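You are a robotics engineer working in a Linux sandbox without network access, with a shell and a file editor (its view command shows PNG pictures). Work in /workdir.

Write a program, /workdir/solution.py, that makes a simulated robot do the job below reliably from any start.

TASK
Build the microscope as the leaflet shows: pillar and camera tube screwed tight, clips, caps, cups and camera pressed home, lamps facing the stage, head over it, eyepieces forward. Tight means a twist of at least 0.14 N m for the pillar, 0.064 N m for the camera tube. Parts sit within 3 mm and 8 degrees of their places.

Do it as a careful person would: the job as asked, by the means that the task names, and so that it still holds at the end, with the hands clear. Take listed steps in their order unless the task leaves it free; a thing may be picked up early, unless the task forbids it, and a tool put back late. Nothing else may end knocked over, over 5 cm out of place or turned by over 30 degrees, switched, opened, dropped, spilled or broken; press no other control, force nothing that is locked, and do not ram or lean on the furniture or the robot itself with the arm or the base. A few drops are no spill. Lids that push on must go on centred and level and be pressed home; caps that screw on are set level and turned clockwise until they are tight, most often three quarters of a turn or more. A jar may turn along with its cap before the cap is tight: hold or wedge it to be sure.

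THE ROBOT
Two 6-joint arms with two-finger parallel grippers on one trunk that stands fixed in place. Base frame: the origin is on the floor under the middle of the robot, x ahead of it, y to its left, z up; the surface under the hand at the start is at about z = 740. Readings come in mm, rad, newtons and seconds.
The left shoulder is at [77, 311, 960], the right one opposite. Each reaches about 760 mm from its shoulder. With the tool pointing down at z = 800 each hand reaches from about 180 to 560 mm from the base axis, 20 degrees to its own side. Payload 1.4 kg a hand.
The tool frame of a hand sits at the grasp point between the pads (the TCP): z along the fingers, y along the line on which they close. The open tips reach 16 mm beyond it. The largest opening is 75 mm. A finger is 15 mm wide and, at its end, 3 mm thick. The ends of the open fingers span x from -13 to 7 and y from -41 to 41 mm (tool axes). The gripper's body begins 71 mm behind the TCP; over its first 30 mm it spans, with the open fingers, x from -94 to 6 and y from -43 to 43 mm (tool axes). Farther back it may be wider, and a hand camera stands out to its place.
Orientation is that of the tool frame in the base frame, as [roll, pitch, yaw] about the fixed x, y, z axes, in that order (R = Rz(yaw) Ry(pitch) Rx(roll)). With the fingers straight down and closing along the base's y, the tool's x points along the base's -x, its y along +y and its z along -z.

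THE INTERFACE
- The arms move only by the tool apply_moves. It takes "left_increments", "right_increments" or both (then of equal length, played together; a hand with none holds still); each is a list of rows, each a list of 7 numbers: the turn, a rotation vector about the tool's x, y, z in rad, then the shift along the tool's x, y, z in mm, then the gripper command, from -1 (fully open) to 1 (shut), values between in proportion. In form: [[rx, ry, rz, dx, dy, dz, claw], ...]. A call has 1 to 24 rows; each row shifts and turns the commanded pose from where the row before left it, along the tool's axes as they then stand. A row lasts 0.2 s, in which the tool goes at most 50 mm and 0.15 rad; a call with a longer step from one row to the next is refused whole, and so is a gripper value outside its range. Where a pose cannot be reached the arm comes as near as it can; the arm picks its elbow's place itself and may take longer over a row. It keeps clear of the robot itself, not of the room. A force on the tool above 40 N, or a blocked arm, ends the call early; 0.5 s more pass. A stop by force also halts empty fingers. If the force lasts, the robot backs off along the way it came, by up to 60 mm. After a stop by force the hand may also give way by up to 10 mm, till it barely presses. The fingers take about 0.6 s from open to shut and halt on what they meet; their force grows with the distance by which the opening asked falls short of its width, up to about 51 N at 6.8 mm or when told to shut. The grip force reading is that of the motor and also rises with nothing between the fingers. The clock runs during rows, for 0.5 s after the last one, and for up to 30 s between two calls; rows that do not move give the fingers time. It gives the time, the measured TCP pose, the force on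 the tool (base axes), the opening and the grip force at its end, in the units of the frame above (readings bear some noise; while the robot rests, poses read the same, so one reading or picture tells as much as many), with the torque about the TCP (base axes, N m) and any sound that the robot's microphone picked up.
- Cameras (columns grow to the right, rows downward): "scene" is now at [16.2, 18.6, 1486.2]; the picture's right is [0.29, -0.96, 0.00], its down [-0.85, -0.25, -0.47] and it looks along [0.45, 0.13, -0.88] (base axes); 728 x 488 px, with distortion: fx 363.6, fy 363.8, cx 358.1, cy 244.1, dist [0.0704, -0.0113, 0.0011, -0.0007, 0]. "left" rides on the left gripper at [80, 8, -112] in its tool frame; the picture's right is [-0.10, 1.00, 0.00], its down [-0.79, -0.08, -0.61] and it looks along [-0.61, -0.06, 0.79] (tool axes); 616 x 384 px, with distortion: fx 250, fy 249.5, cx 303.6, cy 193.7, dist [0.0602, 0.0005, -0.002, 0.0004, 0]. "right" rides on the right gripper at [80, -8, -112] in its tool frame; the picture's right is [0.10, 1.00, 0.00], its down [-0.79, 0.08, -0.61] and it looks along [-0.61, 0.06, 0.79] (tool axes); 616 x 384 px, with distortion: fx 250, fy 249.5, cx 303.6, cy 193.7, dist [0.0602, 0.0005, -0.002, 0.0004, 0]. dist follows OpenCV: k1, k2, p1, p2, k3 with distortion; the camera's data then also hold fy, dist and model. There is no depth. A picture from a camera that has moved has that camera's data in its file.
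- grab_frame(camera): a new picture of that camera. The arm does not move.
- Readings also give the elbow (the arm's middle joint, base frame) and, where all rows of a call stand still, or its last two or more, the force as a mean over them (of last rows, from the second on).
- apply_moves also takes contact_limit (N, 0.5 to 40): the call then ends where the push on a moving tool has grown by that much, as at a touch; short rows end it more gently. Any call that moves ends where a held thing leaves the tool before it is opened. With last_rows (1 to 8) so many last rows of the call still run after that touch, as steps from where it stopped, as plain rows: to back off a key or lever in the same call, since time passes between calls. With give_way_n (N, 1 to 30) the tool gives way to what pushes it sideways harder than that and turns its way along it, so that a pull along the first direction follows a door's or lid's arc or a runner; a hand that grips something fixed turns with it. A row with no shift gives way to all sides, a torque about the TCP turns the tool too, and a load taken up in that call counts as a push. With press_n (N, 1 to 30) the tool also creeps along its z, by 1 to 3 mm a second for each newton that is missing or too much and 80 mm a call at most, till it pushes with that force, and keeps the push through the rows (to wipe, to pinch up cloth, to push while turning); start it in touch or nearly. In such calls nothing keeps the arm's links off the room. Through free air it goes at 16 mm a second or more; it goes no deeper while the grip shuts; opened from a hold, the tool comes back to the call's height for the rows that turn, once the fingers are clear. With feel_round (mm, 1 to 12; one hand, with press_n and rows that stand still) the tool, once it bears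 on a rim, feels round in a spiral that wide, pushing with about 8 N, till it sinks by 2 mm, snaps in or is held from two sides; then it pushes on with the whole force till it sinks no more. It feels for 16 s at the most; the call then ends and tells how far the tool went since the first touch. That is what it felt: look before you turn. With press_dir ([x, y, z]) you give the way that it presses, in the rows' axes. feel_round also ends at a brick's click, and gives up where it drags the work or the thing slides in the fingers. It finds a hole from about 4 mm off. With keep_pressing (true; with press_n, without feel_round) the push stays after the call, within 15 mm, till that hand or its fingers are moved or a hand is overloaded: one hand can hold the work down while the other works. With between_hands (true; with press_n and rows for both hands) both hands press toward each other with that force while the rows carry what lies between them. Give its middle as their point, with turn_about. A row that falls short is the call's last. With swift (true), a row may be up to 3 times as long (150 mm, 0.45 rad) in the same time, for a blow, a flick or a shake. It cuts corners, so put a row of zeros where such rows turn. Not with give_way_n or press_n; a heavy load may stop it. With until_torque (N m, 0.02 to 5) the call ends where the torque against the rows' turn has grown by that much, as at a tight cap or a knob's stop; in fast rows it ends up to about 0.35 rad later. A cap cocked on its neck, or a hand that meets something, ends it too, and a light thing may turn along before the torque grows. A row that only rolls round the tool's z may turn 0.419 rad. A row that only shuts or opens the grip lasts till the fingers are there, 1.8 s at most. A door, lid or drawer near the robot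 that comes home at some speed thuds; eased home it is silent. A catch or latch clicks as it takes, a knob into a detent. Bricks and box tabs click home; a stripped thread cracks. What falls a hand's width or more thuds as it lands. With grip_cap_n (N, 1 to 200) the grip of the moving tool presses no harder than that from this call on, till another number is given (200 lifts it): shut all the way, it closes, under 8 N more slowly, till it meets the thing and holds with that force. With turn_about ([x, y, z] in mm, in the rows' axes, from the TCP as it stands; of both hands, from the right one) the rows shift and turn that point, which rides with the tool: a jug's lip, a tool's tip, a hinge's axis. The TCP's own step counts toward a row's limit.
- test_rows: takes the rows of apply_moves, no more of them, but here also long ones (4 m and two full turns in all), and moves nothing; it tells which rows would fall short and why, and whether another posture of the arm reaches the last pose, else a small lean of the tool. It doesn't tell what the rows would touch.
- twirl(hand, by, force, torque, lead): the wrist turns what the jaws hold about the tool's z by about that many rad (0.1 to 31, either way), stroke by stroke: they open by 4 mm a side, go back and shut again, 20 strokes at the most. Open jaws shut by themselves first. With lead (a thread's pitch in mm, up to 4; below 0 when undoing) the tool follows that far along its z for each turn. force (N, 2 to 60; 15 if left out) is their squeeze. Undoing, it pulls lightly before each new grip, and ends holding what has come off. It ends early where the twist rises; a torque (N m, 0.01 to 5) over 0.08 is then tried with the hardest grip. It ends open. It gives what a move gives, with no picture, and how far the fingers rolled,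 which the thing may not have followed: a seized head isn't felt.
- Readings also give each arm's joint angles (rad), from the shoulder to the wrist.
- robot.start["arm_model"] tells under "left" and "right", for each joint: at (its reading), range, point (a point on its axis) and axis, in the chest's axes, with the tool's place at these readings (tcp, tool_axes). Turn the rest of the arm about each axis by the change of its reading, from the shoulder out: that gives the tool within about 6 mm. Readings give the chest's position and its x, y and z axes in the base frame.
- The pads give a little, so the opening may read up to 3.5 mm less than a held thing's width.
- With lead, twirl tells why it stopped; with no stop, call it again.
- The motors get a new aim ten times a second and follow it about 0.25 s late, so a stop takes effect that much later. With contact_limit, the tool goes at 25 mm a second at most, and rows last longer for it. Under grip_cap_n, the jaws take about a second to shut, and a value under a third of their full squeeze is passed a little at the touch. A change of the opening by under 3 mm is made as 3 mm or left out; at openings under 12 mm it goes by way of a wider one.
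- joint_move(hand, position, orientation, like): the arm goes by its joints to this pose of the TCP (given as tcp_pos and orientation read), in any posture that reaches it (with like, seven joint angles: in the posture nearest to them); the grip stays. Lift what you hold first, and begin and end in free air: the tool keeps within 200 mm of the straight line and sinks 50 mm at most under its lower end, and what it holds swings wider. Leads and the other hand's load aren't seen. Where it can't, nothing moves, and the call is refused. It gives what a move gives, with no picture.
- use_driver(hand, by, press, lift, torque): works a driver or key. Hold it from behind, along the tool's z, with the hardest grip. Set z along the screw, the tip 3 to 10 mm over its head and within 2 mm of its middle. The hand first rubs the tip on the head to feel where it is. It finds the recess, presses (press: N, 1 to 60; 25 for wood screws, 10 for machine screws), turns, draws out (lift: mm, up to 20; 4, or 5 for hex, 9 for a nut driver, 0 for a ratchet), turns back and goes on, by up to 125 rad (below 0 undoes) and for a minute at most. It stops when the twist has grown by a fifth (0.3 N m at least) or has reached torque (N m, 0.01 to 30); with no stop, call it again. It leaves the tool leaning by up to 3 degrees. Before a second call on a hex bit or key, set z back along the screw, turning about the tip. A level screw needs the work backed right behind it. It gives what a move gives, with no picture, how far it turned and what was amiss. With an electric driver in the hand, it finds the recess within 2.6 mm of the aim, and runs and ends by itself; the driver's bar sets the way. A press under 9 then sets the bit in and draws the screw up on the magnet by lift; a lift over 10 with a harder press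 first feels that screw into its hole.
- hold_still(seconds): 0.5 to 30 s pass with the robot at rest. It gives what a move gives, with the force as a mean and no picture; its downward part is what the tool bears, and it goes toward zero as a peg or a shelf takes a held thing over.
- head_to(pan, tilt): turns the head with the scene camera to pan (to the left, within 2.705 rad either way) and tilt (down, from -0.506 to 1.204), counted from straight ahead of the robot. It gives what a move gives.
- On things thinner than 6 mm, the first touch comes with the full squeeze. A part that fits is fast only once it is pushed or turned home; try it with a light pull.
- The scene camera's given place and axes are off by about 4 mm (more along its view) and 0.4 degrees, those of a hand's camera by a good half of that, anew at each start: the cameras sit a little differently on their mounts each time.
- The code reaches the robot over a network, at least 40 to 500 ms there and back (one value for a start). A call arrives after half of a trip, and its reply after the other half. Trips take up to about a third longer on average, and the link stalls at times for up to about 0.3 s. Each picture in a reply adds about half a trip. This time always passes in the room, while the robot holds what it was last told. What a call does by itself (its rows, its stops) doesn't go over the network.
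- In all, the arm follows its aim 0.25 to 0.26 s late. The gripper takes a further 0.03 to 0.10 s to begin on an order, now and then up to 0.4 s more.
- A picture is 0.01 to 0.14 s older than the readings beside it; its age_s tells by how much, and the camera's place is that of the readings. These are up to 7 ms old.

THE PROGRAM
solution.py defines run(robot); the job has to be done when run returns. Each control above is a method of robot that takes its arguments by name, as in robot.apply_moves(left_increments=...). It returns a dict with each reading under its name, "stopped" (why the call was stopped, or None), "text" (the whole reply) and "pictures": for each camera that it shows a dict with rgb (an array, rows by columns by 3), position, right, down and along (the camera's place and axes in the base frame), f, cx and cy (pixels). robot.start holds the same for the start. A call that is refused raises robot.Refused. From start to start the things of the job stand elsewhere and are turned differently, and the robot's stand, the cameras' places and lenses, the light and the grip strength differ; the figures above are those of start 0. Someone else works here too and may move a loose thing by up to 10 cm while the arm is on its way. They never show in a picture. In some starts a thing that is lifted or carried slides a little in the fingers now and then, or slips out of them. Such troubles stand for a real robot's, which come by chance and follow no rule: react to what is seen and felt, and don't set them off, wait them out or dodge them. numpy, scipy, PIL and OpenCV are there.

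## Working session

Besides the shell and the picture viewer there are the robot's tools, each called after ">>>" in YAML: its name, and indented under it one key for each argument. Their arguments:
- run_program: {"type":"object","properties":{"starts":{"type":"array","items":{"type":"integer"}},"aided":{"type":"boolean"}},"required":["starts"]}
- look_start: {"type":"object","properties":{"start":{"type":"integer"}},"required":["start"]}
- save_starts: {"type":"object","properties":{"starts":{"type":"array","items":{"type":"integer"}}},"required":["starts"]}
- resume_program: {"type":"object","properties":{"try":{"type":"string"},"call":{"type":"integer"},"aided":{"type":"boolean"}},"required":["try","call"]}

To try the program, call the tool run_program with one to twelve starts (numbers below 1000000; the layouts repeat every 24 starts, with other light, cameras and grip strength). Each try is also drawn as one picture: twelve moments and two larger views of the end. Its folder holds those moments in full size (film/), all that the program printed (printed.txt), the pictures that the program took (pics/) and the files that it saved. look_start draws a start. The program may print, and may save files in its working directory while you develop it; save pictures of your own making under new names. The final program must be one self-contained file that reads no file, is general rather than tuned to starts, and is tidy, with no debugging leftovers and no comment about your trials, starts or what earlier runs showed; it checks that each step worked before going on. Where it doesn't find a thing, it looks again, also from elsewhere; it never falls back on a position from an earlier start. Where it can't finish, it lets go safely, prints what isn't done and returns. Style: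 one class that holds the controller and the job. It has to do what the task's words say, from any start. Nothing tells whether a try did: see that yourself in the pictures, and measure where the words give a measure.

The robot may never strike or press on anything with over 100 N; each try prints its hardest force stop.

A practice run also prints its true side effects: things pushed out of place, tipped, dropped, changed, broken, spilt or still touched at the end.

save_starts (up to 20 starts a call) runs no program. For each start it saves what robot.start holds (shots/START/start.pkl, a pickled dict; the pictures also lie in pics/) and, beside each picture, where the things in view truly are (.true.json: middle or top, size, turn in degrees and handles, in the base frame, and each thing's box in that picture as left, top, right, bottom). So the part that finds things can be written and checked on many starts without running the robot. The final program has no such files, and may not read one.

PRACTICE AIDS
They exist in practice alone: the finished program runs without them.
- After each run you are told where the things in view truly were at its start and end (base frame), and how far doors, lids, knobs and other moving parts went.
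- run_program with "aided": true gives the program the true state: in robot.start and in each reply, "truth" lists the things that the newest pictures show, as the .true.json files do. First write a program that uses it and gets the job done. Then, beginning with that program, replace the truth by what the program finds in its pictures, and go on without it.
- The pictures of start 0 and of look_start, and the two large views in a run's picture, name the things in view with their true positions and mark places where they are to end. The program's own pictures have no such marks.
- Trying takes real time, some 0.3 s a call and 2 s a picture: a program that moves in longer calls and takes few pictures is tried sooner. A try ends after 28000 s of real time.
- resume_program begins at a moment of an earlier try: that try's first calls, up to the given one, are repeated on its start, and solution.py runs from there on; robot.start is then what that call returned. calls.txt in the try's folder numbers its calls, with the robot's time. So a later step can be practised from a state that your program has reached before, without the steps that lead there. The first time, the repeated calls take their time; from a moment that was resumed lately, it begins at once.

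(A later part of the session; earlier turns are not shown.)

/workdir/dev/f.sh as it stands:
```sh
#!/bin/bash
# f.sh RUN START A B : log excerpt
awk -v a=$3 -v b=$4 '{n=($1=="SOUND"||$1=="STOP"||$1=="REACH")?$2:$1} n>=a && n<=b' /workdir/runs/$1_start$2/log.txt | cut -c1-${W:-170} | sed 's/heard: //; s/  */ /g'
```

```bash
cd /workdir; sed -n 1,150p src/h_space.py; cat dev/t60.py | head -40; grep -n "head" src/c_parts.py
```

```text
# ---------------------------------------------------------------- free room, and the ways through it

FAR = 30.0
OTHER = {"left": "right", "right": "left"}
PARK = np.array([0, -0.7, 1.6, 0.3, 0, 0])
SIGHT = np.linspace([18, 0, -15], [70, 0, -115], 9)
PADDED = RADII + np.concatenate([np.clip((10 - BALLS[:, 2]) * 0.04, 0, 6), np.full(len(RADII) - len(BALLS), 10)])


class Space:
    """What one arm may run into. Postures are true joint angles, and a gap is never counted as more than FAR.

    For plans, the other arm is taken to be parked."""

    def __init__(self, belief, hand, without=(), parked=False):
        self.hand, self.foot, self.mat, self.floor, self.failed = hand, belief.foot(hand), belief.mat, belief.floor, belief.failed
        self.bend = belief.bend(hand, belief.read[hand])
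        self.solids = [(thing.shape, belief.pose(thing)) for thing in belief.things
                       if thing not in without and thing.holder != hand]
        self.solids += [(BENCH, frame([0, self.mat[0, 1], TABLE])), (TRUNK, np.eye(4))]
        other = OTHER[hand]
        self.other = apply(belief.foot(other), balls(other, PARK if parked else belief.posture(other), belief.width[other]))

    def postures(self, tools):
        return backward(self.hand, inverse(self.foot) @ tools)

    def tools(self, postures):
        return self.foot @ forward(self.hand, postures)

    def slack(self, postures):
        return slack(postures - self.bend)

    def gap(self, points, radii, solids=None):
        """The least gap between the surroundings and each row of balls."""
        gaps = np.minimum(points[..., 2] - self.floor, (self.mat[1] + 8 - points[..., :2]).min(-1)) - radii
        shape, gaps, points = gaps.shape, gaps.ravel(), points.reshape(-1, 3)
        radii = np.broadcast_to(radii, shape).ravel()
        low, high = points.min(0) - radii.max() - FAR, points.max(0) + radii.max() + FAR
        for solid, pose in self.solids if solids is None else solids:
            middle, reach = apply(pose, solid.middle), np.abs(pose[:3, :3]) @ (solid.high - solid.middle)
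            if (middle + reach > low).all() and (middle - reach < high).all():
                near = np.flatnonzero(points[:, 2] - radii < middle[2] + reach[2] + FAR)
                near = near[(np.abs(points[near] - middle) - reach).max(1) < radii[near] + FAR]
                gaps[near] = np.minimum(gaps[near], solid.distance((points[near] - pose[:3, 3]) @ pose[:3, :3]) - radii[near])
        near = np.flatnonzero(SIDE[self.hand] * points[:, 1] - radii < (SIDE[self.hand] * self.other[:, 1] + RADII).max() + FAR)
        if len(near):
            big = RADII > 12
            apart = cdist(points[near], self.other[big]) - RADII[big] - 15
            gaps[near] = np.minimum(gaps[near], apart.min(1) - radii[near])
        return np.minimum(gaps.reshape(shape), FAR)

    def clearance(self, postures, width, load=None):
        """The gaps that the fingertips leave, and those of the rest of the arm with its load (a shape and its pose)."""
        gaps = self.gap(apply(self.foot, balls(self.hand, postures, width)), PADDED)
        tips = np.flatnonzero(BALLS[:, 2] > -10)
        rest = np.delete(gaps, tips, -1).min(-1)
        if load is not None:
            rest = np.minimum(rest, self.gap(spread(self.tools(postures) @ load[1], load[0].sparse), 2).min(-1))
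        return gaps[..., tips].min(-1), rest

    def passable(self, start, end, width, load, margin, grace=0):
        """Whether the joints may go straight from one posture to another. Near the ends the margin shrinks to the gap
        that there is, which may then stay for a stretch of grace."""
        ends = self.tools(np.linspace(start, end, 6))
        far = np.linalg.norm(np.diff(ends[:, :3, 3], axis=0), axis=1).sum() + 150 * np.abs(end - start)[3:].max()
        share = np.linspace(0, 1, int(far / 20) + 3)
        gaps = np.minimum(*self.clearance(start + share[:, None] * (end - start), width, load))
        needed = gaps[[0, -1], None] + 0.1 * np.maximum(far * np.array([share, 1 - share]) - grace, 0)
        return (gaps >= np.minimum(margin, needed.min(0) - 1)).all()

    def route(self, start, end, width, load=None):
        """Postures that lead from one posture to another, or None."""
        if self.passable(start, end, width, load, 20):
            return [end]
        random, ends = np.random.default_rng(1), self.tools(np.array([start, end]))
        steps = (unit(random.normal(0, 1, (2, 14, 3)) + Z - ends[:, None, :3, 2]) * random.uniform(30, 150, (2, 14, 1)))
        steps[:, :3], steps[:, 3:5] = np.outer([40, 80, 140], [-0.3, 0, 1]), -ends[:, None, :3, 2] * [[40], [90]]
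        near = self.postures(frames(ends[:, None, :3, 3] + steps, ends[:, None, :3, :3])).reshape(-1, 6)
        share = random.uniform(0, 1, (300, 1))
        vias = start + share * (end - start)
        vias += random.uniform(0, 0.8, (300, 1)) * (PARK - vias) * [0.3, 1, 1, 1, 0.5, 0] + random.normal(0, 0.2, (300, 6))
        vias = np.vstack([near[self.slack(near) > 0.05], vias[self.slack(vias) > 0.1]])
        nodes = np.vstack([start, end, vias[np.minimum(*self.clearance(vias, width, load)) > 12][:90]])
        lengths = cdist(nodes * [3, 3, 2, 1, 1, 0.5], nodes * [3, 3, 2, 1, 1, 0.5]) + 0.3
        for margin, grace in ((20, 0), (9, 0), (9, 35)):
            graph, checked = lengths.copy(), set()
            for _ in range(250):
                cost, before = dijkstra(graph, indices=1, return_predecessors=True)
                if not np.isfinite(cost[0]):
                    break
                path = [0]
                while path[-1] != 1:
                    path.append(before[path[-1]])
                for a, b in zip(path, path[1:]):
                    if (a, b) not in checked and not self.passable(nodes[a], nodes[b], width, load, margin, grace):
                        graph[a, b] = graph[b, a] = np.inf
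                        break
                    checked.add((a, b))
                else:
                    return list(nodes[path[1:]])
        return None

    def access(self, grips, tools, out, spare, exact=True, graze=0.3, wary=1):
        """What it costs to take or leave a part at each row of tool poses, one for each of its grips, when the part
        leaves along out, the fingers open by spare and the margins round the gripper may be cut into by graze.
        Narrow gaps count wary times."""
        costs, open_ = np.full(tools.shape[:2], np.inf), tools[..., 2, 2] < 0.2
        tools, which = tools[open_], np.nonzero(open_)[1]
        widths = np.broadcast_to(np.minimum(grips.widths + spare, 75), open_.shape)[open_]
        stages = np.stack([tools, tools @ frame(-35 * Z), frames(tools[:, :3, 3] + out, tools[:, :3, :3])], 1)
        postures = self.postures(stages)
        room = self.slack(postures).min(1)
        cost = np.where(room > 0.045 - 0.02 * graze, grips.costs[which] + 0.12 / np.maximum(room, 0.01), np.inf)
        cost += 3 * np.maximum(1.15 - postures[:, 0, 2], 0)
        for failed in self.failed:
            cost += 3 * np.maximum(1 - np.linalg.norm((tools - failed) * [1, 1, 1, 0.02], axis=(1, 2)), 0)
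        good = np.flatnonzero(np.isfinite(cost))
        if len(good):
            low = (spread(tools[good], BALLS[:, :3])[..., 2] - PADDED[:len(BALLS)]).min(1)
            cost[good[low < TABLE - graze]] = np.inf
        for stage in range(3 if exact else 0):
            good = np.flatnonzero(np.isfinite(cost))
            if len(good):
                tips, rest = self.clearance(postures[good, stage], widths[good])
                squeeze = 1.5 * wary / (np.maximum(rest, -0.8) + 1.5) + 1 / (np.maximum(tips, -0.5) + 1.5)
                cost[good] += np.where((tips > -graze) & (rest > 0.5 - 2 * graze), squeeze * (1 if stage == 0 else 0.4), np.inf)
        good = np.flatnonzero(np.isfinite(cost) & exact)
        if len(good):
            caught = self.clearance(postures[good, 0], grips.widths[which[good]])[1]
            cost[good] += np.where(caught > 0.5 - 2 * graze, 0.3 * np.maximum(2 - caught, 0), np.inf)
            cost[good] += np.clip(-self.gap(spread(tools[good], SIGHT), 8, self.solids[:-2]).min(1) / 6, 0, 1.5)
        costs[open_] = cost
        return costs


class Stop:
    """A pose that a part may be taken from or left at, with its twins and what each grip of each hand costs there.

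    With skews, the fingers may come at the part turned by so much about the vertical; it swings in as they shut."""

    def __init__(self, kind, poses, out, cost=0.0, seated=False, skews=(0,), wary=1):
        self.grips, self.out, self.cost, self.seated, self.wary, self.exact = Grips.of(kind), out, cost, seated, wary, False
        self.poses, self.skews = np.repeat(poses, len(skews), 0), np.tile(skews, len(poses))
        self.spares = np.minimum(self.grips.spares, 7 if seated else 14) + 30 * np.abs(self.skews)[:, None]

    def tools(self, twins=slice(None)):
        tools, turns = self.poses[twins, None] @ self.grips.tools, spin(2, self.skews[twins])[..., None, :, :]
        points = spread(self.poses[twins], self.grips.points)
        return frames(points - (turns @ points[..., None])[..., 0], turns) @ tools if self.skews.any() else tools

from show import *
def state(st,k=0):
    run=rundir(st); ns=sorted(int(os.path.basename(f)[6:-4]) for f in glob.glob(run+'/state_*.pkl')); return undump(f'{run}/state_{ns[k]}.pkl')[1]
if __name__=='__main__':
  d=state('035_start4'); B=d['belief']; base=B.of('base')[0]; print(base.pose[:3,3])
  for seat in leaflet_steps()[3]:
    seat.parent=base; part=B.of('lamp')[0]; spaces=[Space(B,h,[part],True) for h in SIDE]; print('seat',(B.pose(base)@seat.pose)[:3,3]); g=Grips.of('lamp'); N=len(g.tools)
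    for stop in seat_stops(B,part,seat):
        stop.rate(spaces,False); c0=stop.costs.min(); stop.rate(spaces,True); i=stop.costs.argmin()
        y=rotvec(inverse(B.pose(base)@seat.pose)@stop.poses[0])[2]/DEG
        print('%4.0f %.1f %.1f n%d %s'%(y,c0,stop.costs.min(),np.isfinite(stop.costs).sum(),'LR'[i//N]),g.points[i%N],'%.0f'%(angle((stop.poses[0]@g.tools[i%N])[:3,2],-Z)/DEG),end=' | ')
    print()
  d=state('035_start19'); B=d['belief']; print([(t.pose[:3,3].round(),t.pose[2,:3].round(2)) for t in B.of('clip')],B.mat)
  T=pickle.load(open(rundir('035_start19')+'/truth.pkl','rb')); print({(tuple(x['centre']),x['tilt']) for k in sorted(T)[:25] for x in T[k] if 'clip' in x['name']})
53:    "head": Shape(
78:WEIGHTS = {"head": 0.61, "arm": 0.34, "pillar": 0.185, "sleeve": 0.07, "tube": 0.07, "camera": 0.07, "eyepiece": 0.05, "lamp": 0.045}
```

```bash
cd /workdir; W=140 dev/f.sh 044 149 349 640 | grep -v "review\|held" | head -90
```

```text
349 blade 15.54 16.14 -2.00 -2.04 ~[-1.4 -0.3 -0.3] t0/0 y-99.0 z765.0
349 confirm clip [-0.1 -0. -0.1] yaw -0.55
349 == DONE clip 
349 == SAVED clip clock 716 cpu 90 real 1049
349 plan clip 15.23 ((left 42.55) (left 59.97))
368 grasp clip [-0.3 0.3 -0.1|-0.1 0.2 0.1] 21.80 22.50
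380 down [-1.0 1.3 0.0|0.4 0.0 0.1]
383 plan clip 7.67 ((left 59.97))
402 grasp clip [0.6 -0.4 -0.6|-0.1 -0.1 0.0] 9.40 10.80
404 MOVED clip 0.63 0.69 [2.2 1.1 0.1|-0.9 0.3 -0.2]
413 MOVED clip 0.53 0.59 [4.6 3.9 6.1|-1.5 2.0 -18.4] ~[0. 0. 0.] t0/0 y-98.0 z760.0
413 watch (0.73 0.05) (0.69 0.80) [ 60.7 -76. 84.1] ~[-2.3 0.8 9. ] t14/1 y-138.0 z840.0
419 watch (0.04) (0.69) [ 7.4 4.4 27.8] ~[-3.8 0.5 6.2] t1/15 y-133.0 z786.0
419 STRAINED (10.00 41.00 14.00 -6.00 -21.00 -10.00)
420 poised [0. 0.] [-1.9 7.4 -16.2|0.9 0.3 1.0]
420 TROUBLE something is in the way of the clip
425 MOVED clip 0.13 0.61 [2.9 7.9 -1.6|-3.7 10.5 1.4]
431 down [0.9 2.3 4.0|1.6 -0.6 -0.7]
437 plan clip 8.84 ((left 59.94))
454 grasp clip [-0.2 0.9 -0.6|0.3 0.4 0.0] 9.40 10.80
464 MOVED clip 0.40 0.49 [2.4 1.8 -1.7|-1.9 8.7 -3.2] ~[0. 0. 0.] t0/0 y-98.0 z760.0
464 watch (0.60 None) (0.81 0.84) [-2.7 -3.3 57.3] ~[ 6.4 2.8 -0.5] t16/1 y-159.0 z822.0
473 watch (None 0.39) (None 0.79) [ 0.3 2.3 29.9] ~[7.1 3.4 0.9] t1/17 y-158.0 z794.0
473 STRAINED (1.00 51.00 6.00 -34.00 -5.00 -29.00)
474 poised [0. 0.] [-1.1 0.9 -18.7|-1.4 0.4 0.6]
474 TROUBLE something is in the way of the clip
481 MOVED clip 0.65 0.65 [-0.8 0.6 4.3|-13.5 -4.0 1.2]
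483 down [-2.9 4.0 -0.5|0.6 0.7 -0.0]
489 plan clip 10.95 ((left 59.97))
508 grasp clip [0.2 0.8 -0.1|-0.0 0.0 0.3] 9.40 10.80
520 MOVED clip 0.41 0.55 [1.1 1.0 5.1|-9.5 11.9 -6.1] ~[0. 0. 0.] t0/0 y-98.0 z760.0
520 watch (0.74 0.09) (0.68 0.81) [ 60.1 -73.4 80.8] ~[3.1 3.1 5.6] t10/1 y-135.0 z839.0
527 watch (0.04) (0.81) [ 1.2 1.7 16.1] ~[-1.6 -0.2 5.7] t0/11 y-122.0 z775.0
540 STRAINED (-8.00 38.00 29.00 8.00 -18.00 -0.00)
541 poised [0. 0.] [-4.6 1.9 -5.9|0.6 1.0 -0.0]
541 TROUBLE something is in the way of the clip
547 MOVED clip 0.18 0.62 [3.1 4.9 1.9|-4.7 -0.4 -2.1]
552 down [-0.1 2.0 2.8|1.1 0.3 -0.6]
557 plan clip 12.44 ((left 59.94))
573 grasp clip [0.0 0.5 -1.5|-0.0 0.0 -0.2] 9.40 10.80
582 watch (0.77 None) (0.80 0.84) [-1.4 -2.6 59.3] ~[3.9 1. 0.1] t2/1 y-159.0 z824.0
591 watch (0.67 0.34) (0.81 0.80) [-0.6 -2.9 12. ] ~[ 3.3 1.2 -0.2] t1/1 y-159.0 z777.0
597 poised [0. 0.] [-0.3 0.2 -0.3|0.2 -0.0 -0.0]
598 dipped 8.30 [ 0.6 -1. 5.4]
599 push 3 [ 0.1 -0.9 0.4] [ 0.7 -0.5 4.2]
601 watch (0.42 0.44) (0.69 0.80) [ 0.5 -0.5 0.9] ~[ 3.2 0.9 -0.4] t0/2 y-159.0 z766.0
604 push 4 [0.9 0.8 1.3] [-1.2 0.9 2. ]
607 confirm clip [-0. 0. 1.5] yaw -75.00 ~[0. 0. 0.] t0/0 y-98.0 z760.0
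610 blade -3.51 8.45 -58.00 17.00 ~[3.8 1.3 0.2] t0/0 y-157.0 z766.0
610 confirm clip [ 0.3 -0.1 0.9] yaw -59.83
610 stroke clip left [59.8 0. ] 1.00 37.80 [ 0. -0. 9.5]
627 grasp clip [1.7 -0.6 2.0|0.3 1.0 -0.5] 9.40 10.80
628 swivel [59.1 0. ] [59.1 0. ] 0.07
631 leaned 3 [-0.3 0.3 -1.1|0.0 -0.1 0.0] [-7. 1.9 5.1] ~[0. 0. 0.] t0/0 y-98.0 z760.0
632 leaned 6.00 [-0.2 -0.6 -0.2|-0.0 -0.2 -0.1] [-4.7 2.2 8.3]
633 leaned 9.00 [0.5 -0.0 0.4|-0.0 -0.2 0.0] [-0.9 0.3 9.9]
634 leaned 12.00 [0.8 -1.2 0.2|-0.2 -0.3 -0.1] [-2.8 1.4 11.5]
 SOUND 635 snap snap
635 leaned 15.00 [0.5 0.2 -1.4|-0.1 -0.4 0.2] [-2.4 2.2 11.7]
636 leaned 4 [0.3 -0.2 -1.4|-0.2 -0.2 0.2] [ 4.6 -0.8 -0.4]
639 blade 7.02 9.16 -2.00 -2.03 ~[ 0.3 0.2 -0.3] t0/0 y-99.0 z765.0
639 confirm clip [ 0.1 -0.2 -0.2] yaw -0.88
639 == DONE clip 
639 == SAVED clip clock 1285 cpu 122 real 1591
639 plan lamp 4.38 ((left 85.98))
```

```bash
cd /workdir; grep -n "TROUBLE\|inspected\|== DONE" runs/044_start148/log.txt | tail -32 | cut -c1-170; echo; grep -n "twist\|TROUBLE\|stroke pillar\|confirm pillar\|grasp pillar" runs/044_start164/log.txt | cut -c1-150 | head -90
```

```text
423:1072 == DONE sleeve 
531:1275 TROUBLE the arm does not face the right way
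595:1380 == DONE arm 
620:1434 == DONE cap 
649:1516 == DONE head 
717:1739 == DONE tube 
735:1772 == DONE head 
765:1824 == DONE camera 
785:1866 == DONE eyepiece 
807:1903 == DONE eyepiece 
854:1996 == DONE cup 
878:2045 == DONE cup 
882:2058 inspected ((head 30.76) (arm -7.46) (lamp 5.07) (lamp -5.28) (clip -0.07) (clip 0.48))
892:2079 == DONE head 
894:2079 TROUBLE no hand can turn the lamp
895:2081 TROUBLE no hand can turn the lamp
896:2081 TROUBLE no hand can turn the lamp
897:2081 TROUBLE no hand can turn the lamp
898:2081 TROUBLE no hand can turn the lamp
899:2081 TROUBLE no hand can turn the lamp
900:2081 TROUBLE no hand can turn the lamp
901:2081 TROUBLE no hand can turn the lamp
913:2104 == DONE lamp 
917:2118 inspected ((head -0.66) (arm 0.48) (lamp 5.64) (lamp -2.90) (clip -0.09) (clip 0.55))
918:2118 TROUBLE no hand can turn the lamp
919:2120 TROUBLE no hand can turn the lamp
920:2120 TROUBLE no hand can turn the lamp
921:2120 TROUBLE no hand can turn the lamp
922:2120 TROUBLE no hand can turn the lamp
923:2120 TROUBLE no hand can turn the lamp
924:2120 TROUBLE no hand can turn the lamp
925:2120 TROUBLE no hand can turn the lamp

166:399 TROUBLE the left arm cannot reach
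290:692 grasp pillar [0.4 -0.4 0.3|0.2 0.1 0.2] 21.00 22.00
301:730 confirm pillar 0.75 [0.  0.1 6. ] tilt 0.13 yaw 0.00 ~[0. 0. 0.] t0/0 y-74.0 z760.0
302:730 stroke pillar left [-200.    0.] 0.63 67.41 [ -0.  -0. 100.]
306:744 grasp pillar [-0.7 -0.5 1.6|0.3 0.2 0.1] 21.20 22.00
307:748 twist (0.11 0.08) 0.35 ((pillar 855.00 144.00))
308:757 twist (0.00 0.05) 0.70 ((pillar 854.00 19.00))
309:765 twist (0.08 0.07) 1.05 ((pillar 853.00 -106.00))
310:773 twist (0.07 0.03) 1.40 ((pillar 853.00 127.00))
311:780 twist (0.03 0.01) 1.75 ((pillar 852.00 3.00))
312:787 twist (0.08 0.09) 2.10 ((pillar 852.00 -124.00))
313:794 twist (-0.00 -0.01) 2.45 ((pillar 851.00 112.00))
314:801 twist (0.05 0.05) 2.80 ((pillar 851.00 -14.00))
315:808 twist (0.09 0.02) 3.15 ((pillar 850.00 -141.00))
316:815 twist (0.03 0.01) 3.50 ((pillar 850.00 95.00))
317:822 twist (0.08 0.07) 3.85 ((pillar 849.00 -32.00))
318:829 twist (0.27 0.04) 4.20 ((pillar 849.00 -90.00))
319:838 twist (0.16 0.11) 4.55 ((pillar 849.00 -90.00))
320:845 twist (0.13 0.05) 4.90 ((pillar 849.00 -90.00))
321:854 twist (0.06 0.05) 5.25 ((pillar 849.00 -90.00))
322:861 twist (0.18 0.04) 5.60 ((pillar 849.00 -90.00))
323:868 twist (0.18 0.10) 5.95 ((pillar 849.00 -90.00))
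324:877 twist (0.16 -0.01) 6.30 ((pillar 849.00 -90.00))
325:884 twist (0.19 0.09) 6.65 ((pillar 849.00 -90.00))
326:886 confirm pillar 0.71 [0.1 0.3 1.1] tilt 0.16 yaw 0.00 ~[0. 0. 0.] t0/0 y-74.0 z760.0
327:886 TROUBLE the pillar does not get tight
328:889 stroke pillar left [-200.    0.] 0.59 52.42 [ 0. -0. 70.]
332:902 grasp pillar [0.0 -0.5 0.9|-0.0 0.5 0.2] 21.20 22.00
333:906 twist (0.11 0.03) 6.98 ((pillar 849.00 -90.00))
334:908 confirm pillar 0.77 [0.  0.3 0.2] tilt 0.10 yaw 0.00 ~[0. 0. 0.] t0/0 y-74.0 z760.0
335:908 TROUBLE the pillar does not get tight
336:911 stroke pillar right [-200.    0.] 0.56 52.47 [  0.  -0. 130.]
340:921 grasp pillar [0.1 -0.7 -0.5|-0.1 0.8 0.4] 21.20 22.00
341:925 twist (0.10 0.25) 7.28 ((pillar 849.00 -90.00))
342:927 confirm pillar 0.77 [ 0.2 -0.1  2. ] tilt 0.05 yaw 0.00 ~[0. 0. 0.] t0/0 y-74.0 z760.0
343:927 TROUBLE the pillar does not get tight
344:930 stroke pillar left [-200.    0.] 0.56 52.48 [  0.  -0. 130.]
348:939 grasp pillar [-0.6 -0.2 -1.0|0.5 0.7 0.3] 21.20 22.00
349:943 twist (0.08 0.21) 7.59 ((pillar 849.00 -90.00))
350:945 confirm pillar 0.68 [-0.1  0.3  0.8] tilt 0.22 yaw 0.00 ~[0. 0. 0.] t0/0 y-74.0 z760.0
351:945 TROUBLE the pillar does not get tight
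352:947 stroke pillar left [-200.    0.] 0.48 37.27 [  0.  -0. 100.]
356:957 grasp pillar [0.7 0.1 -0.0|0.0 0.2 0.0] 21.00 22.00
357:961 twist (0.24 0.30) 7.86 ((pillar 849.00 -90.00))
358:963 confirm pillar 0.72 [-0.1  0.2 -0.1] tilt 0.18 yaw 0.00 ~[0. 0. 0.] t0/0 y-74.0 z760.0
475:1260 TROUBLE the cap does not go in
550:1432 twist (0.05 0.03) 0.37 ((us arm 862.00 -75.00) (e head 884.00 -74.00) (pillar 849.00 -90.00) (a tube 939.00 -61.00))
553:1440 twist (0.07 0.04) 0.74 ((us arm 862.00 -75.00) (e head 884.00 -74.00) (pillar 849.00 -90.00) (a tube 939.00 166.00))
556:1448 twist (0.08 0.02) 1.11 ((us arm 862.00 -75.00) (e head 884.00 -74.00) (pillar 849.00 -90.00) (a tube 939.00 32.00))
559:1456 twist (0.04 0.06) 1.48 ((us arm 862.00 -74.00) (e head 884.00 -74.00) (pillar 849.00 -90.00) (a tube 938.00 -102.00))
562:1464 twist (0.06 0.04) 1.85 ((us arm 862.00 -74.00) (e head 884.00 -74.00) (pillar 849.00 -90.00) (a tube 938.00 125.00))
565:1474 twist (0.07 0.02) 2.22 ((us arm 862.00 -75.00) (e head 884.00 -74.00) (pillar 849.00 -90.00) (a tube 938.00 -9.00))
568:1482 twist (0.08 0.09) 2.59 ((us arm 862.00 -74.00) (e head 884.00 -74.00) (pillar 849.00 -90.00) (a tube 937.00 -141.00))
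571:1490 twist (0.05 0.03) 2.90 ((us arm 862.00 -74.00) (e head 884.00 -74.00) (pillar 849.00 -90.00) (a tube 937.00 109.00))
574:1499 twist (0.06 0.11) 3.04 ((us arm 862.00 -75.00) (e head 884.00 -78.00) (pillar 849.00 -90.00) (a tube 937.00 71.00))
577:1507 twist (0.08 0.15) 3.18 ((us arm 862.00 -79.00) (e head 884.00 -120.00) (pillar 849.00 -90.00) (a tube 937.00 26.00))
```

```bash
cd /workdir/dev; ls ../runs/044_start149/seen | sort -n | awk -F. '$1>400 && $1<600' | tr '\n' ' '; W=150 ./f.sh 044 149 402 413;  W=150 ./f.sh 044 149 454 464; S=250 C=6 python show.py 044_start149 '404:clip' '412:clip!' '412:clip' '413:clip!' '413:clip' '419:clip' '456:clip' '463:clip!' '463:clip' '464:clip!' '464:clip' '473:clip' '510:clip' '519:clip!' '519:clip' '520:clip!' '520:clip' '527:clip'; cat show.py | head -50
```

```text
404.pkl 411.pkl 412.pkl 413.pkl 417.pkl 419.pkl 424.pkl 425.pkl 434.pkl 441.pkl 442.pkl 445.pkl 456.pkl 462.pkl 463.pkl 464.pkl 468.pkl 472.pkl 473.pkl 480.pkl 481.pkl 486.pkl 493.pkl 494.pkl 497.pkl 510.pkl 518.pkl 519.pkl 520.pkl 524.pkl 525.pkl 527.pkl 546.pkl 547.pkl 555.pkl 562.pkl 563.pkl 565.pkl 575.pkl 580.pkl 581.pkl 582.pkl 586.pkl 590.pkl 591.pkl 402 grasp clip [0.6 -0.4 -0.6|-0.1 -0.1 0.0] 9.40 10.80
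404 MOVED clip 0.63 0.69 [2.2 1.1 0.1|-0.9 0.3 -0.2]
404 review left (0.76) ~[-1.4 -1.5 -0.9] t91/90 y127.0 z767.0
404 held 0.76 9.40
411 review left (0.64 0.79) ~[-0.4 0.8 0.5] t1/1 y-138.0 z840.0
411 held 0.64 9.40
413 MOVED clip 0.53 0.59 [4.6 3.9 6.1|-1.5 2.0 -18.4] ~[0. 0. 0.] t0/0 y-98.0 z760.0
413 watch (0.73 0.05) (0.69 0.80) [ 60.7 -76. 84.1] ~[-2.3 0.8 9. ] t14/1 y-138.0 z840.0
454 grasp clip [-0.2 0.9 -0.6|0.3 0.4 0.0] 9.40 10.80
456 review left (0.74) ~[-2.6 -1.4 -4.6] t91/90 y149.0 z773.0
456 held 0.74 9.40
462 review left (None 0.84) ~[3.7 1. 0.8] t1/1 y-159.0 z822.0
462 held None 9.40
464 MOVED clip 0.40 0.49 [2.4 1.8 -1.7|-1.9 8.7 -3.2] ~[0. 0. 0.] t0/0 y-98.0 z760.0
464 watch (0.60 None) (0.81 0.84) [-2.7 -3.3 57.3] ~[ 6.4 2.8 -0.5] t16/1 y-159.0 z822.0
"show.py RUN call[:kind] ... -> tmp/m.png (crops round the kind, or whole)"
import sys,os,glob,pickle,importlib.util
from lib import *
import lib; sys.modules['prog']=lib
def undump(f):
    u=pickle.Unpickler(open(f,'rb')); u.persistent_load=lambda k:SHAPES[k]; return u.load()
def seen(run,n):
    name,rgb,K,D,read,B=undump(f'{run}/seen/{n}.pkl'); p=Picture(dict(rgb=rgb,f=K[0,0],fy=K[1,1],cx=K[0,2],cy=K[1,2],dist=D,position=read[:3,3],right=read[:3,0],down=read[:3,1],along=read[:3,2])); return name,p,B
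def rundir(a): return sorted(glob.glob('/workdir/runs/*'))[-1] if a=='-' else glob.glob('/workdir/runs/*'+a)[-1]
if __name__=='__main__':
    run=rundir(sys.argv[1]); ims=[]; S=int(os.environ.get('S',330))
    for a in sys.argv[2:]:
        n,_,k=a.partition(':'); name,p,B=seen(run,n); C=B.camera(name,p)[0]; sc=B.scene(); raw=k.endswith('!'); k=k.rstrip('!'); z=1
        if '*' in k: k,z=k.split('*'); z=float(z)
        if k:
            ts=[t for t in B.things if t.kind==k]; c=apply(B.pose(name),np.zeros(3)) if name in SIDE else C[:3,3]; t=min(ts,key=lambda t:np.linalg.norm(B.pose(t)[:3,3]-c))
            m=apply(inverse(C)@B.pose(t),t.shape.middle); u=p.project(m); r=z*(t.shape.radius+14)*p.lens[0,0]/m[2]; box=(u[0]-r,u[1]-r,u[0]+r,u[1]+r)
            im=overlay(p,C,sc,[] if raw else range(len(B.things)),zoom=S/2/r,box=box,flip=name!='scene')
        else: im=overlay(p,C,sc,[] if raw else range(len(B.things)),zoom=1,flip=name!='scene')
        cv2.putText(im,n,(3,14),0,0.5,(0,255,255),1); ims.append(im)
    mont(ims,'/workdir/tmp/m.png',min(len(ims),int(os.environ.get('C',4))))
```

View /workdir/tmp/m.png

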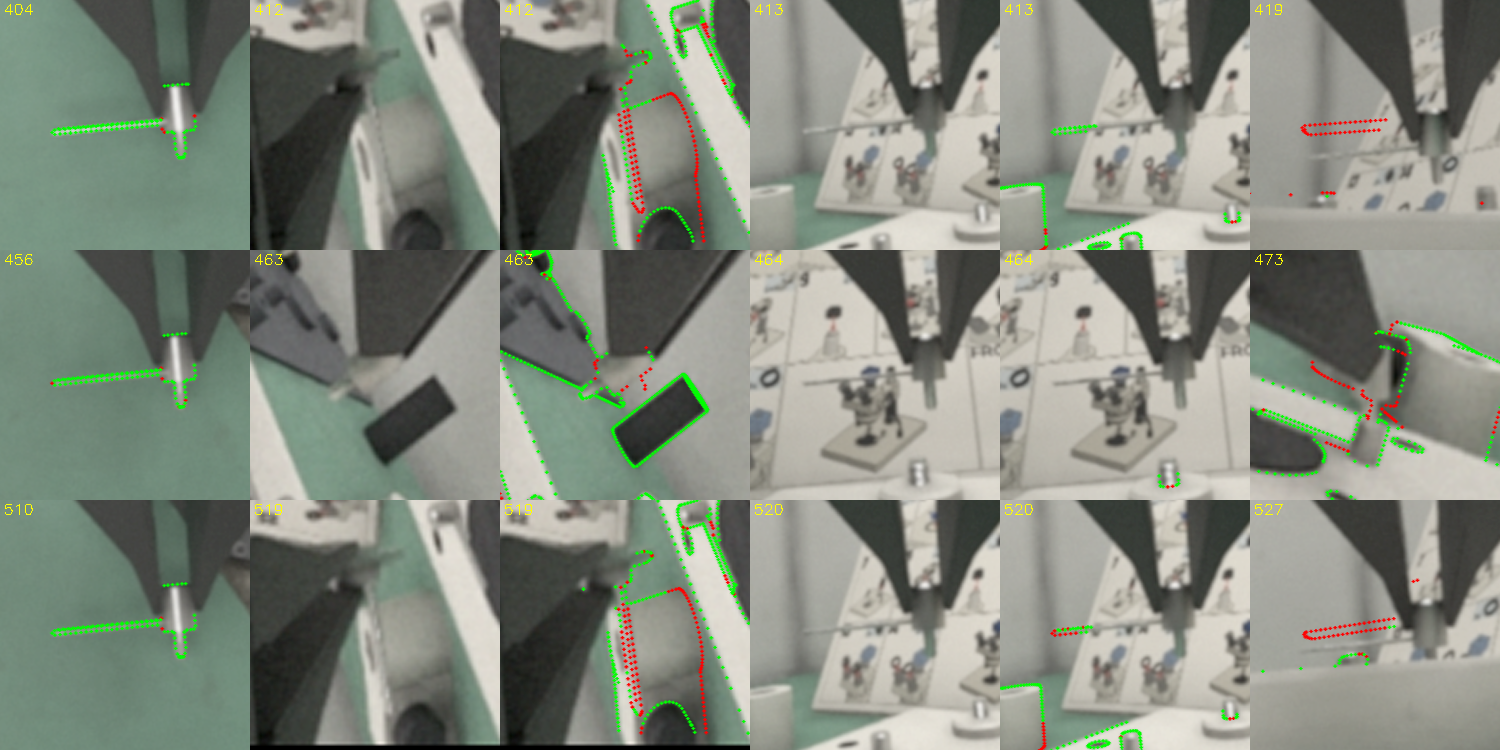

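```bash
cd /workdir/runs; for d in 044_start*; do awk -v d=${d#044_start} '/grasp clip/{on=1; pre=""; m=""} on&&/review/&&/t[0-9]+\/[0-9]+/{match($0,/~\[[^]]*\] t[0-9]+\/[0-9]+/); pre=substr($0,RSTART,RLENGTH)} on&&/MOVED clip/{m=$1" "$4" "$5} on&&/held/{m=""} on&&/ watch /{match($0,/~\[[^]]*\] t[0-9]+\/[0-9]+/); post=substr($0,RSTART,RLENGTH); match($0,/watch \([^)]*\)/); print d,$1,substr($0,RSTART+6,RLENGTH-6),"|",pre,"->",post,"|",m; on=0} /swivel|down/{on=0}' $d/log.txt; done | sed 's/  */ /g'
```

```text
148 291 (0.73 None) | ~[ 3.1 -1.7 0.8] t0/5 -> ~[0.4 0.4 0.9] t4/5 | 
148 492 (0.51 None) | ~[ 4.2 -0.1 0.2] t1/2 -> ~[ 5.2 -1.5 -0. ] t3/2 | 
149 289 (0.73 None) | ~[0.4 0.9 0.7] t1/1 -> ~[-0.6 0.7 0.9] t2/1 | 
149 413 (0.73 0.05) | ~[-0.4 0.8 0.5] t1/1 -> ~[-2.3 0.8 9. ] t14/1 | 413 0.53 0.59
149 464 (0.60 None) | ~[3.7 1. 0.8] t1/1 -> ~[ 6.4 2.8 -0.5] t16/1 | 464 0.40 0.49
149 520 (0.74 0.09) | ~[-0.3 1.1 0.3] t1/1 -> ~[3.1 3.1 5.6] t10/1 | 520 0.41 0.55
149 582 (0.77 None) | ~[4.2 1. 0.1] t1/1 -> ~[3.9 1. 0.1] t2/1 | 
152 263 (0.19) | ~[-0.5 0.5 1.3] t0/20 -> ~[-1.3 -0.2 1. ] t0/20 | 
152 475 (0.77 0.77) | ~[-1.2 0.6 2. ] t2/3 -> ~[-1.3 0.6 0.7] t4/3 | 
152 692 (0.74 0.68) | ~[-2.6 0.2 1. ] t1/3 -> ~[-1.9 1. 0.7] t1/3 | 
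153 313 (0.73 0.23) | ~[ 0.3 0.2 -0.7] t0/5 -> ~[ 0.1 -0.8 0.6] t3/5 | 
153 425 (0.61) | ~[-0. 3. 0.1] t3/2 -> ~[ 0.4 3.3 -0.2] t1/5 | 
153 621 (0.66 None) | ~[4.3 0.6 0.2] t0/3 -> ~[2.3 0.7 0.4] t1/3 | 
154 236 (0.70 0.70) | ~[-0.3 -0. 0.8] t2/2 -> ~[-0.2 0. 0.8] t1/2 | 
154 347 (0.65 0.62) | ~[ 0.8 2.6 -0.3] t1/6 -> ~[ 0.1 0.9 -0.2] t5/6 | 
155 233 (0.56 None) | ~[-1.8 0.7 0.2] t0/3 -> ~[-4.4 0.9 0.2] t3/3 | 
155 372 (0.57 0.71) | ~[ 0.2 0.3 -0.1] t1/3 -> ~[-0.5 0.3 -0.1] t2/3 | 
158 312 (0.78 0.77) | ~[ 0. -1. 0.1] t1/4 -> ~[ 0.1 -0.9 0.1] t1/4 | 
158 426 (0.48 0.42) | ~[-0.4 -0.7 0.1] t0/2 -> ~[2.2 2.6 0.3] t2/2 | 
158 507 (0.25 0.50) | ~[ 3.3 -4.8 -0.5] t1/3 -> ~[ 3.5 -5. 2. ] t2/3 | 
159 283 (0.74 0.23) | ~[-0.5 -0.3 3.9] t0/3 -> ~[-0.6 0.5 1. ] t3/3 | 
159 405 (0.66 0.38) | ~[ 0.5 -3.4 0.7] t1/1 -> ~[ 0.6 -4.7 0.2] t3/1 | 
163 337 (0.59 0.67) | ~[-0.9 0.7 0.4] t2/5 -> ~[-0.9 0.8 0.4] t2/5 | 
163 472 (0.75 0.66) | ~[-0.4 1. 0.3] t1/6 -> ~[-0.3 -0.3 0.6] t7/6 | 
164 285 (0.77 0.63) | ~[2.2 2.5 0.4] t1/3 -> ~[0.7 1.3 0.1] t0/3 | 
164 396 (0.69 0.63) | ~[-3.4 -2.6 -0.3] t1/3 -> ~[ 1.1 0.4 -0. ] t2/3 | 396 0.62 0.63
164 443 (0.58 None) | ~[-2.8 -0.4 -0.5] t0/5 -> ~[-1.7 -0.5 -0.7] t4/5 | 
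165 295 (0.66 0.57) | ~[-0.3 -0.1 0.1] t3/1 -> ~[-0.3 -0.1 0.2] t3/1 | 
165 540 (0.76 0.46) | ~[0.1 2. 0. ] t3/0 -> ~[-1.1 0.2 0.4] t1/0 | 
165 752 (0.70 0.47) | ~[-1.6 -0.8 0.3] t3/3 -> ~[-1.7 -0.4 0.6] t7/3 | 
166 288 (0.77 0.63) | ~[-1.4 -6.7 0.7] t1/5 -> ~[-1. -0.7 0.7] t1/5 | 
166 540 (0.75 0.80) | ~[-0.6 -0.8 1.1] t4/1 -> ~[-0.5 -0.2 -0.2] t1/1 | 
```

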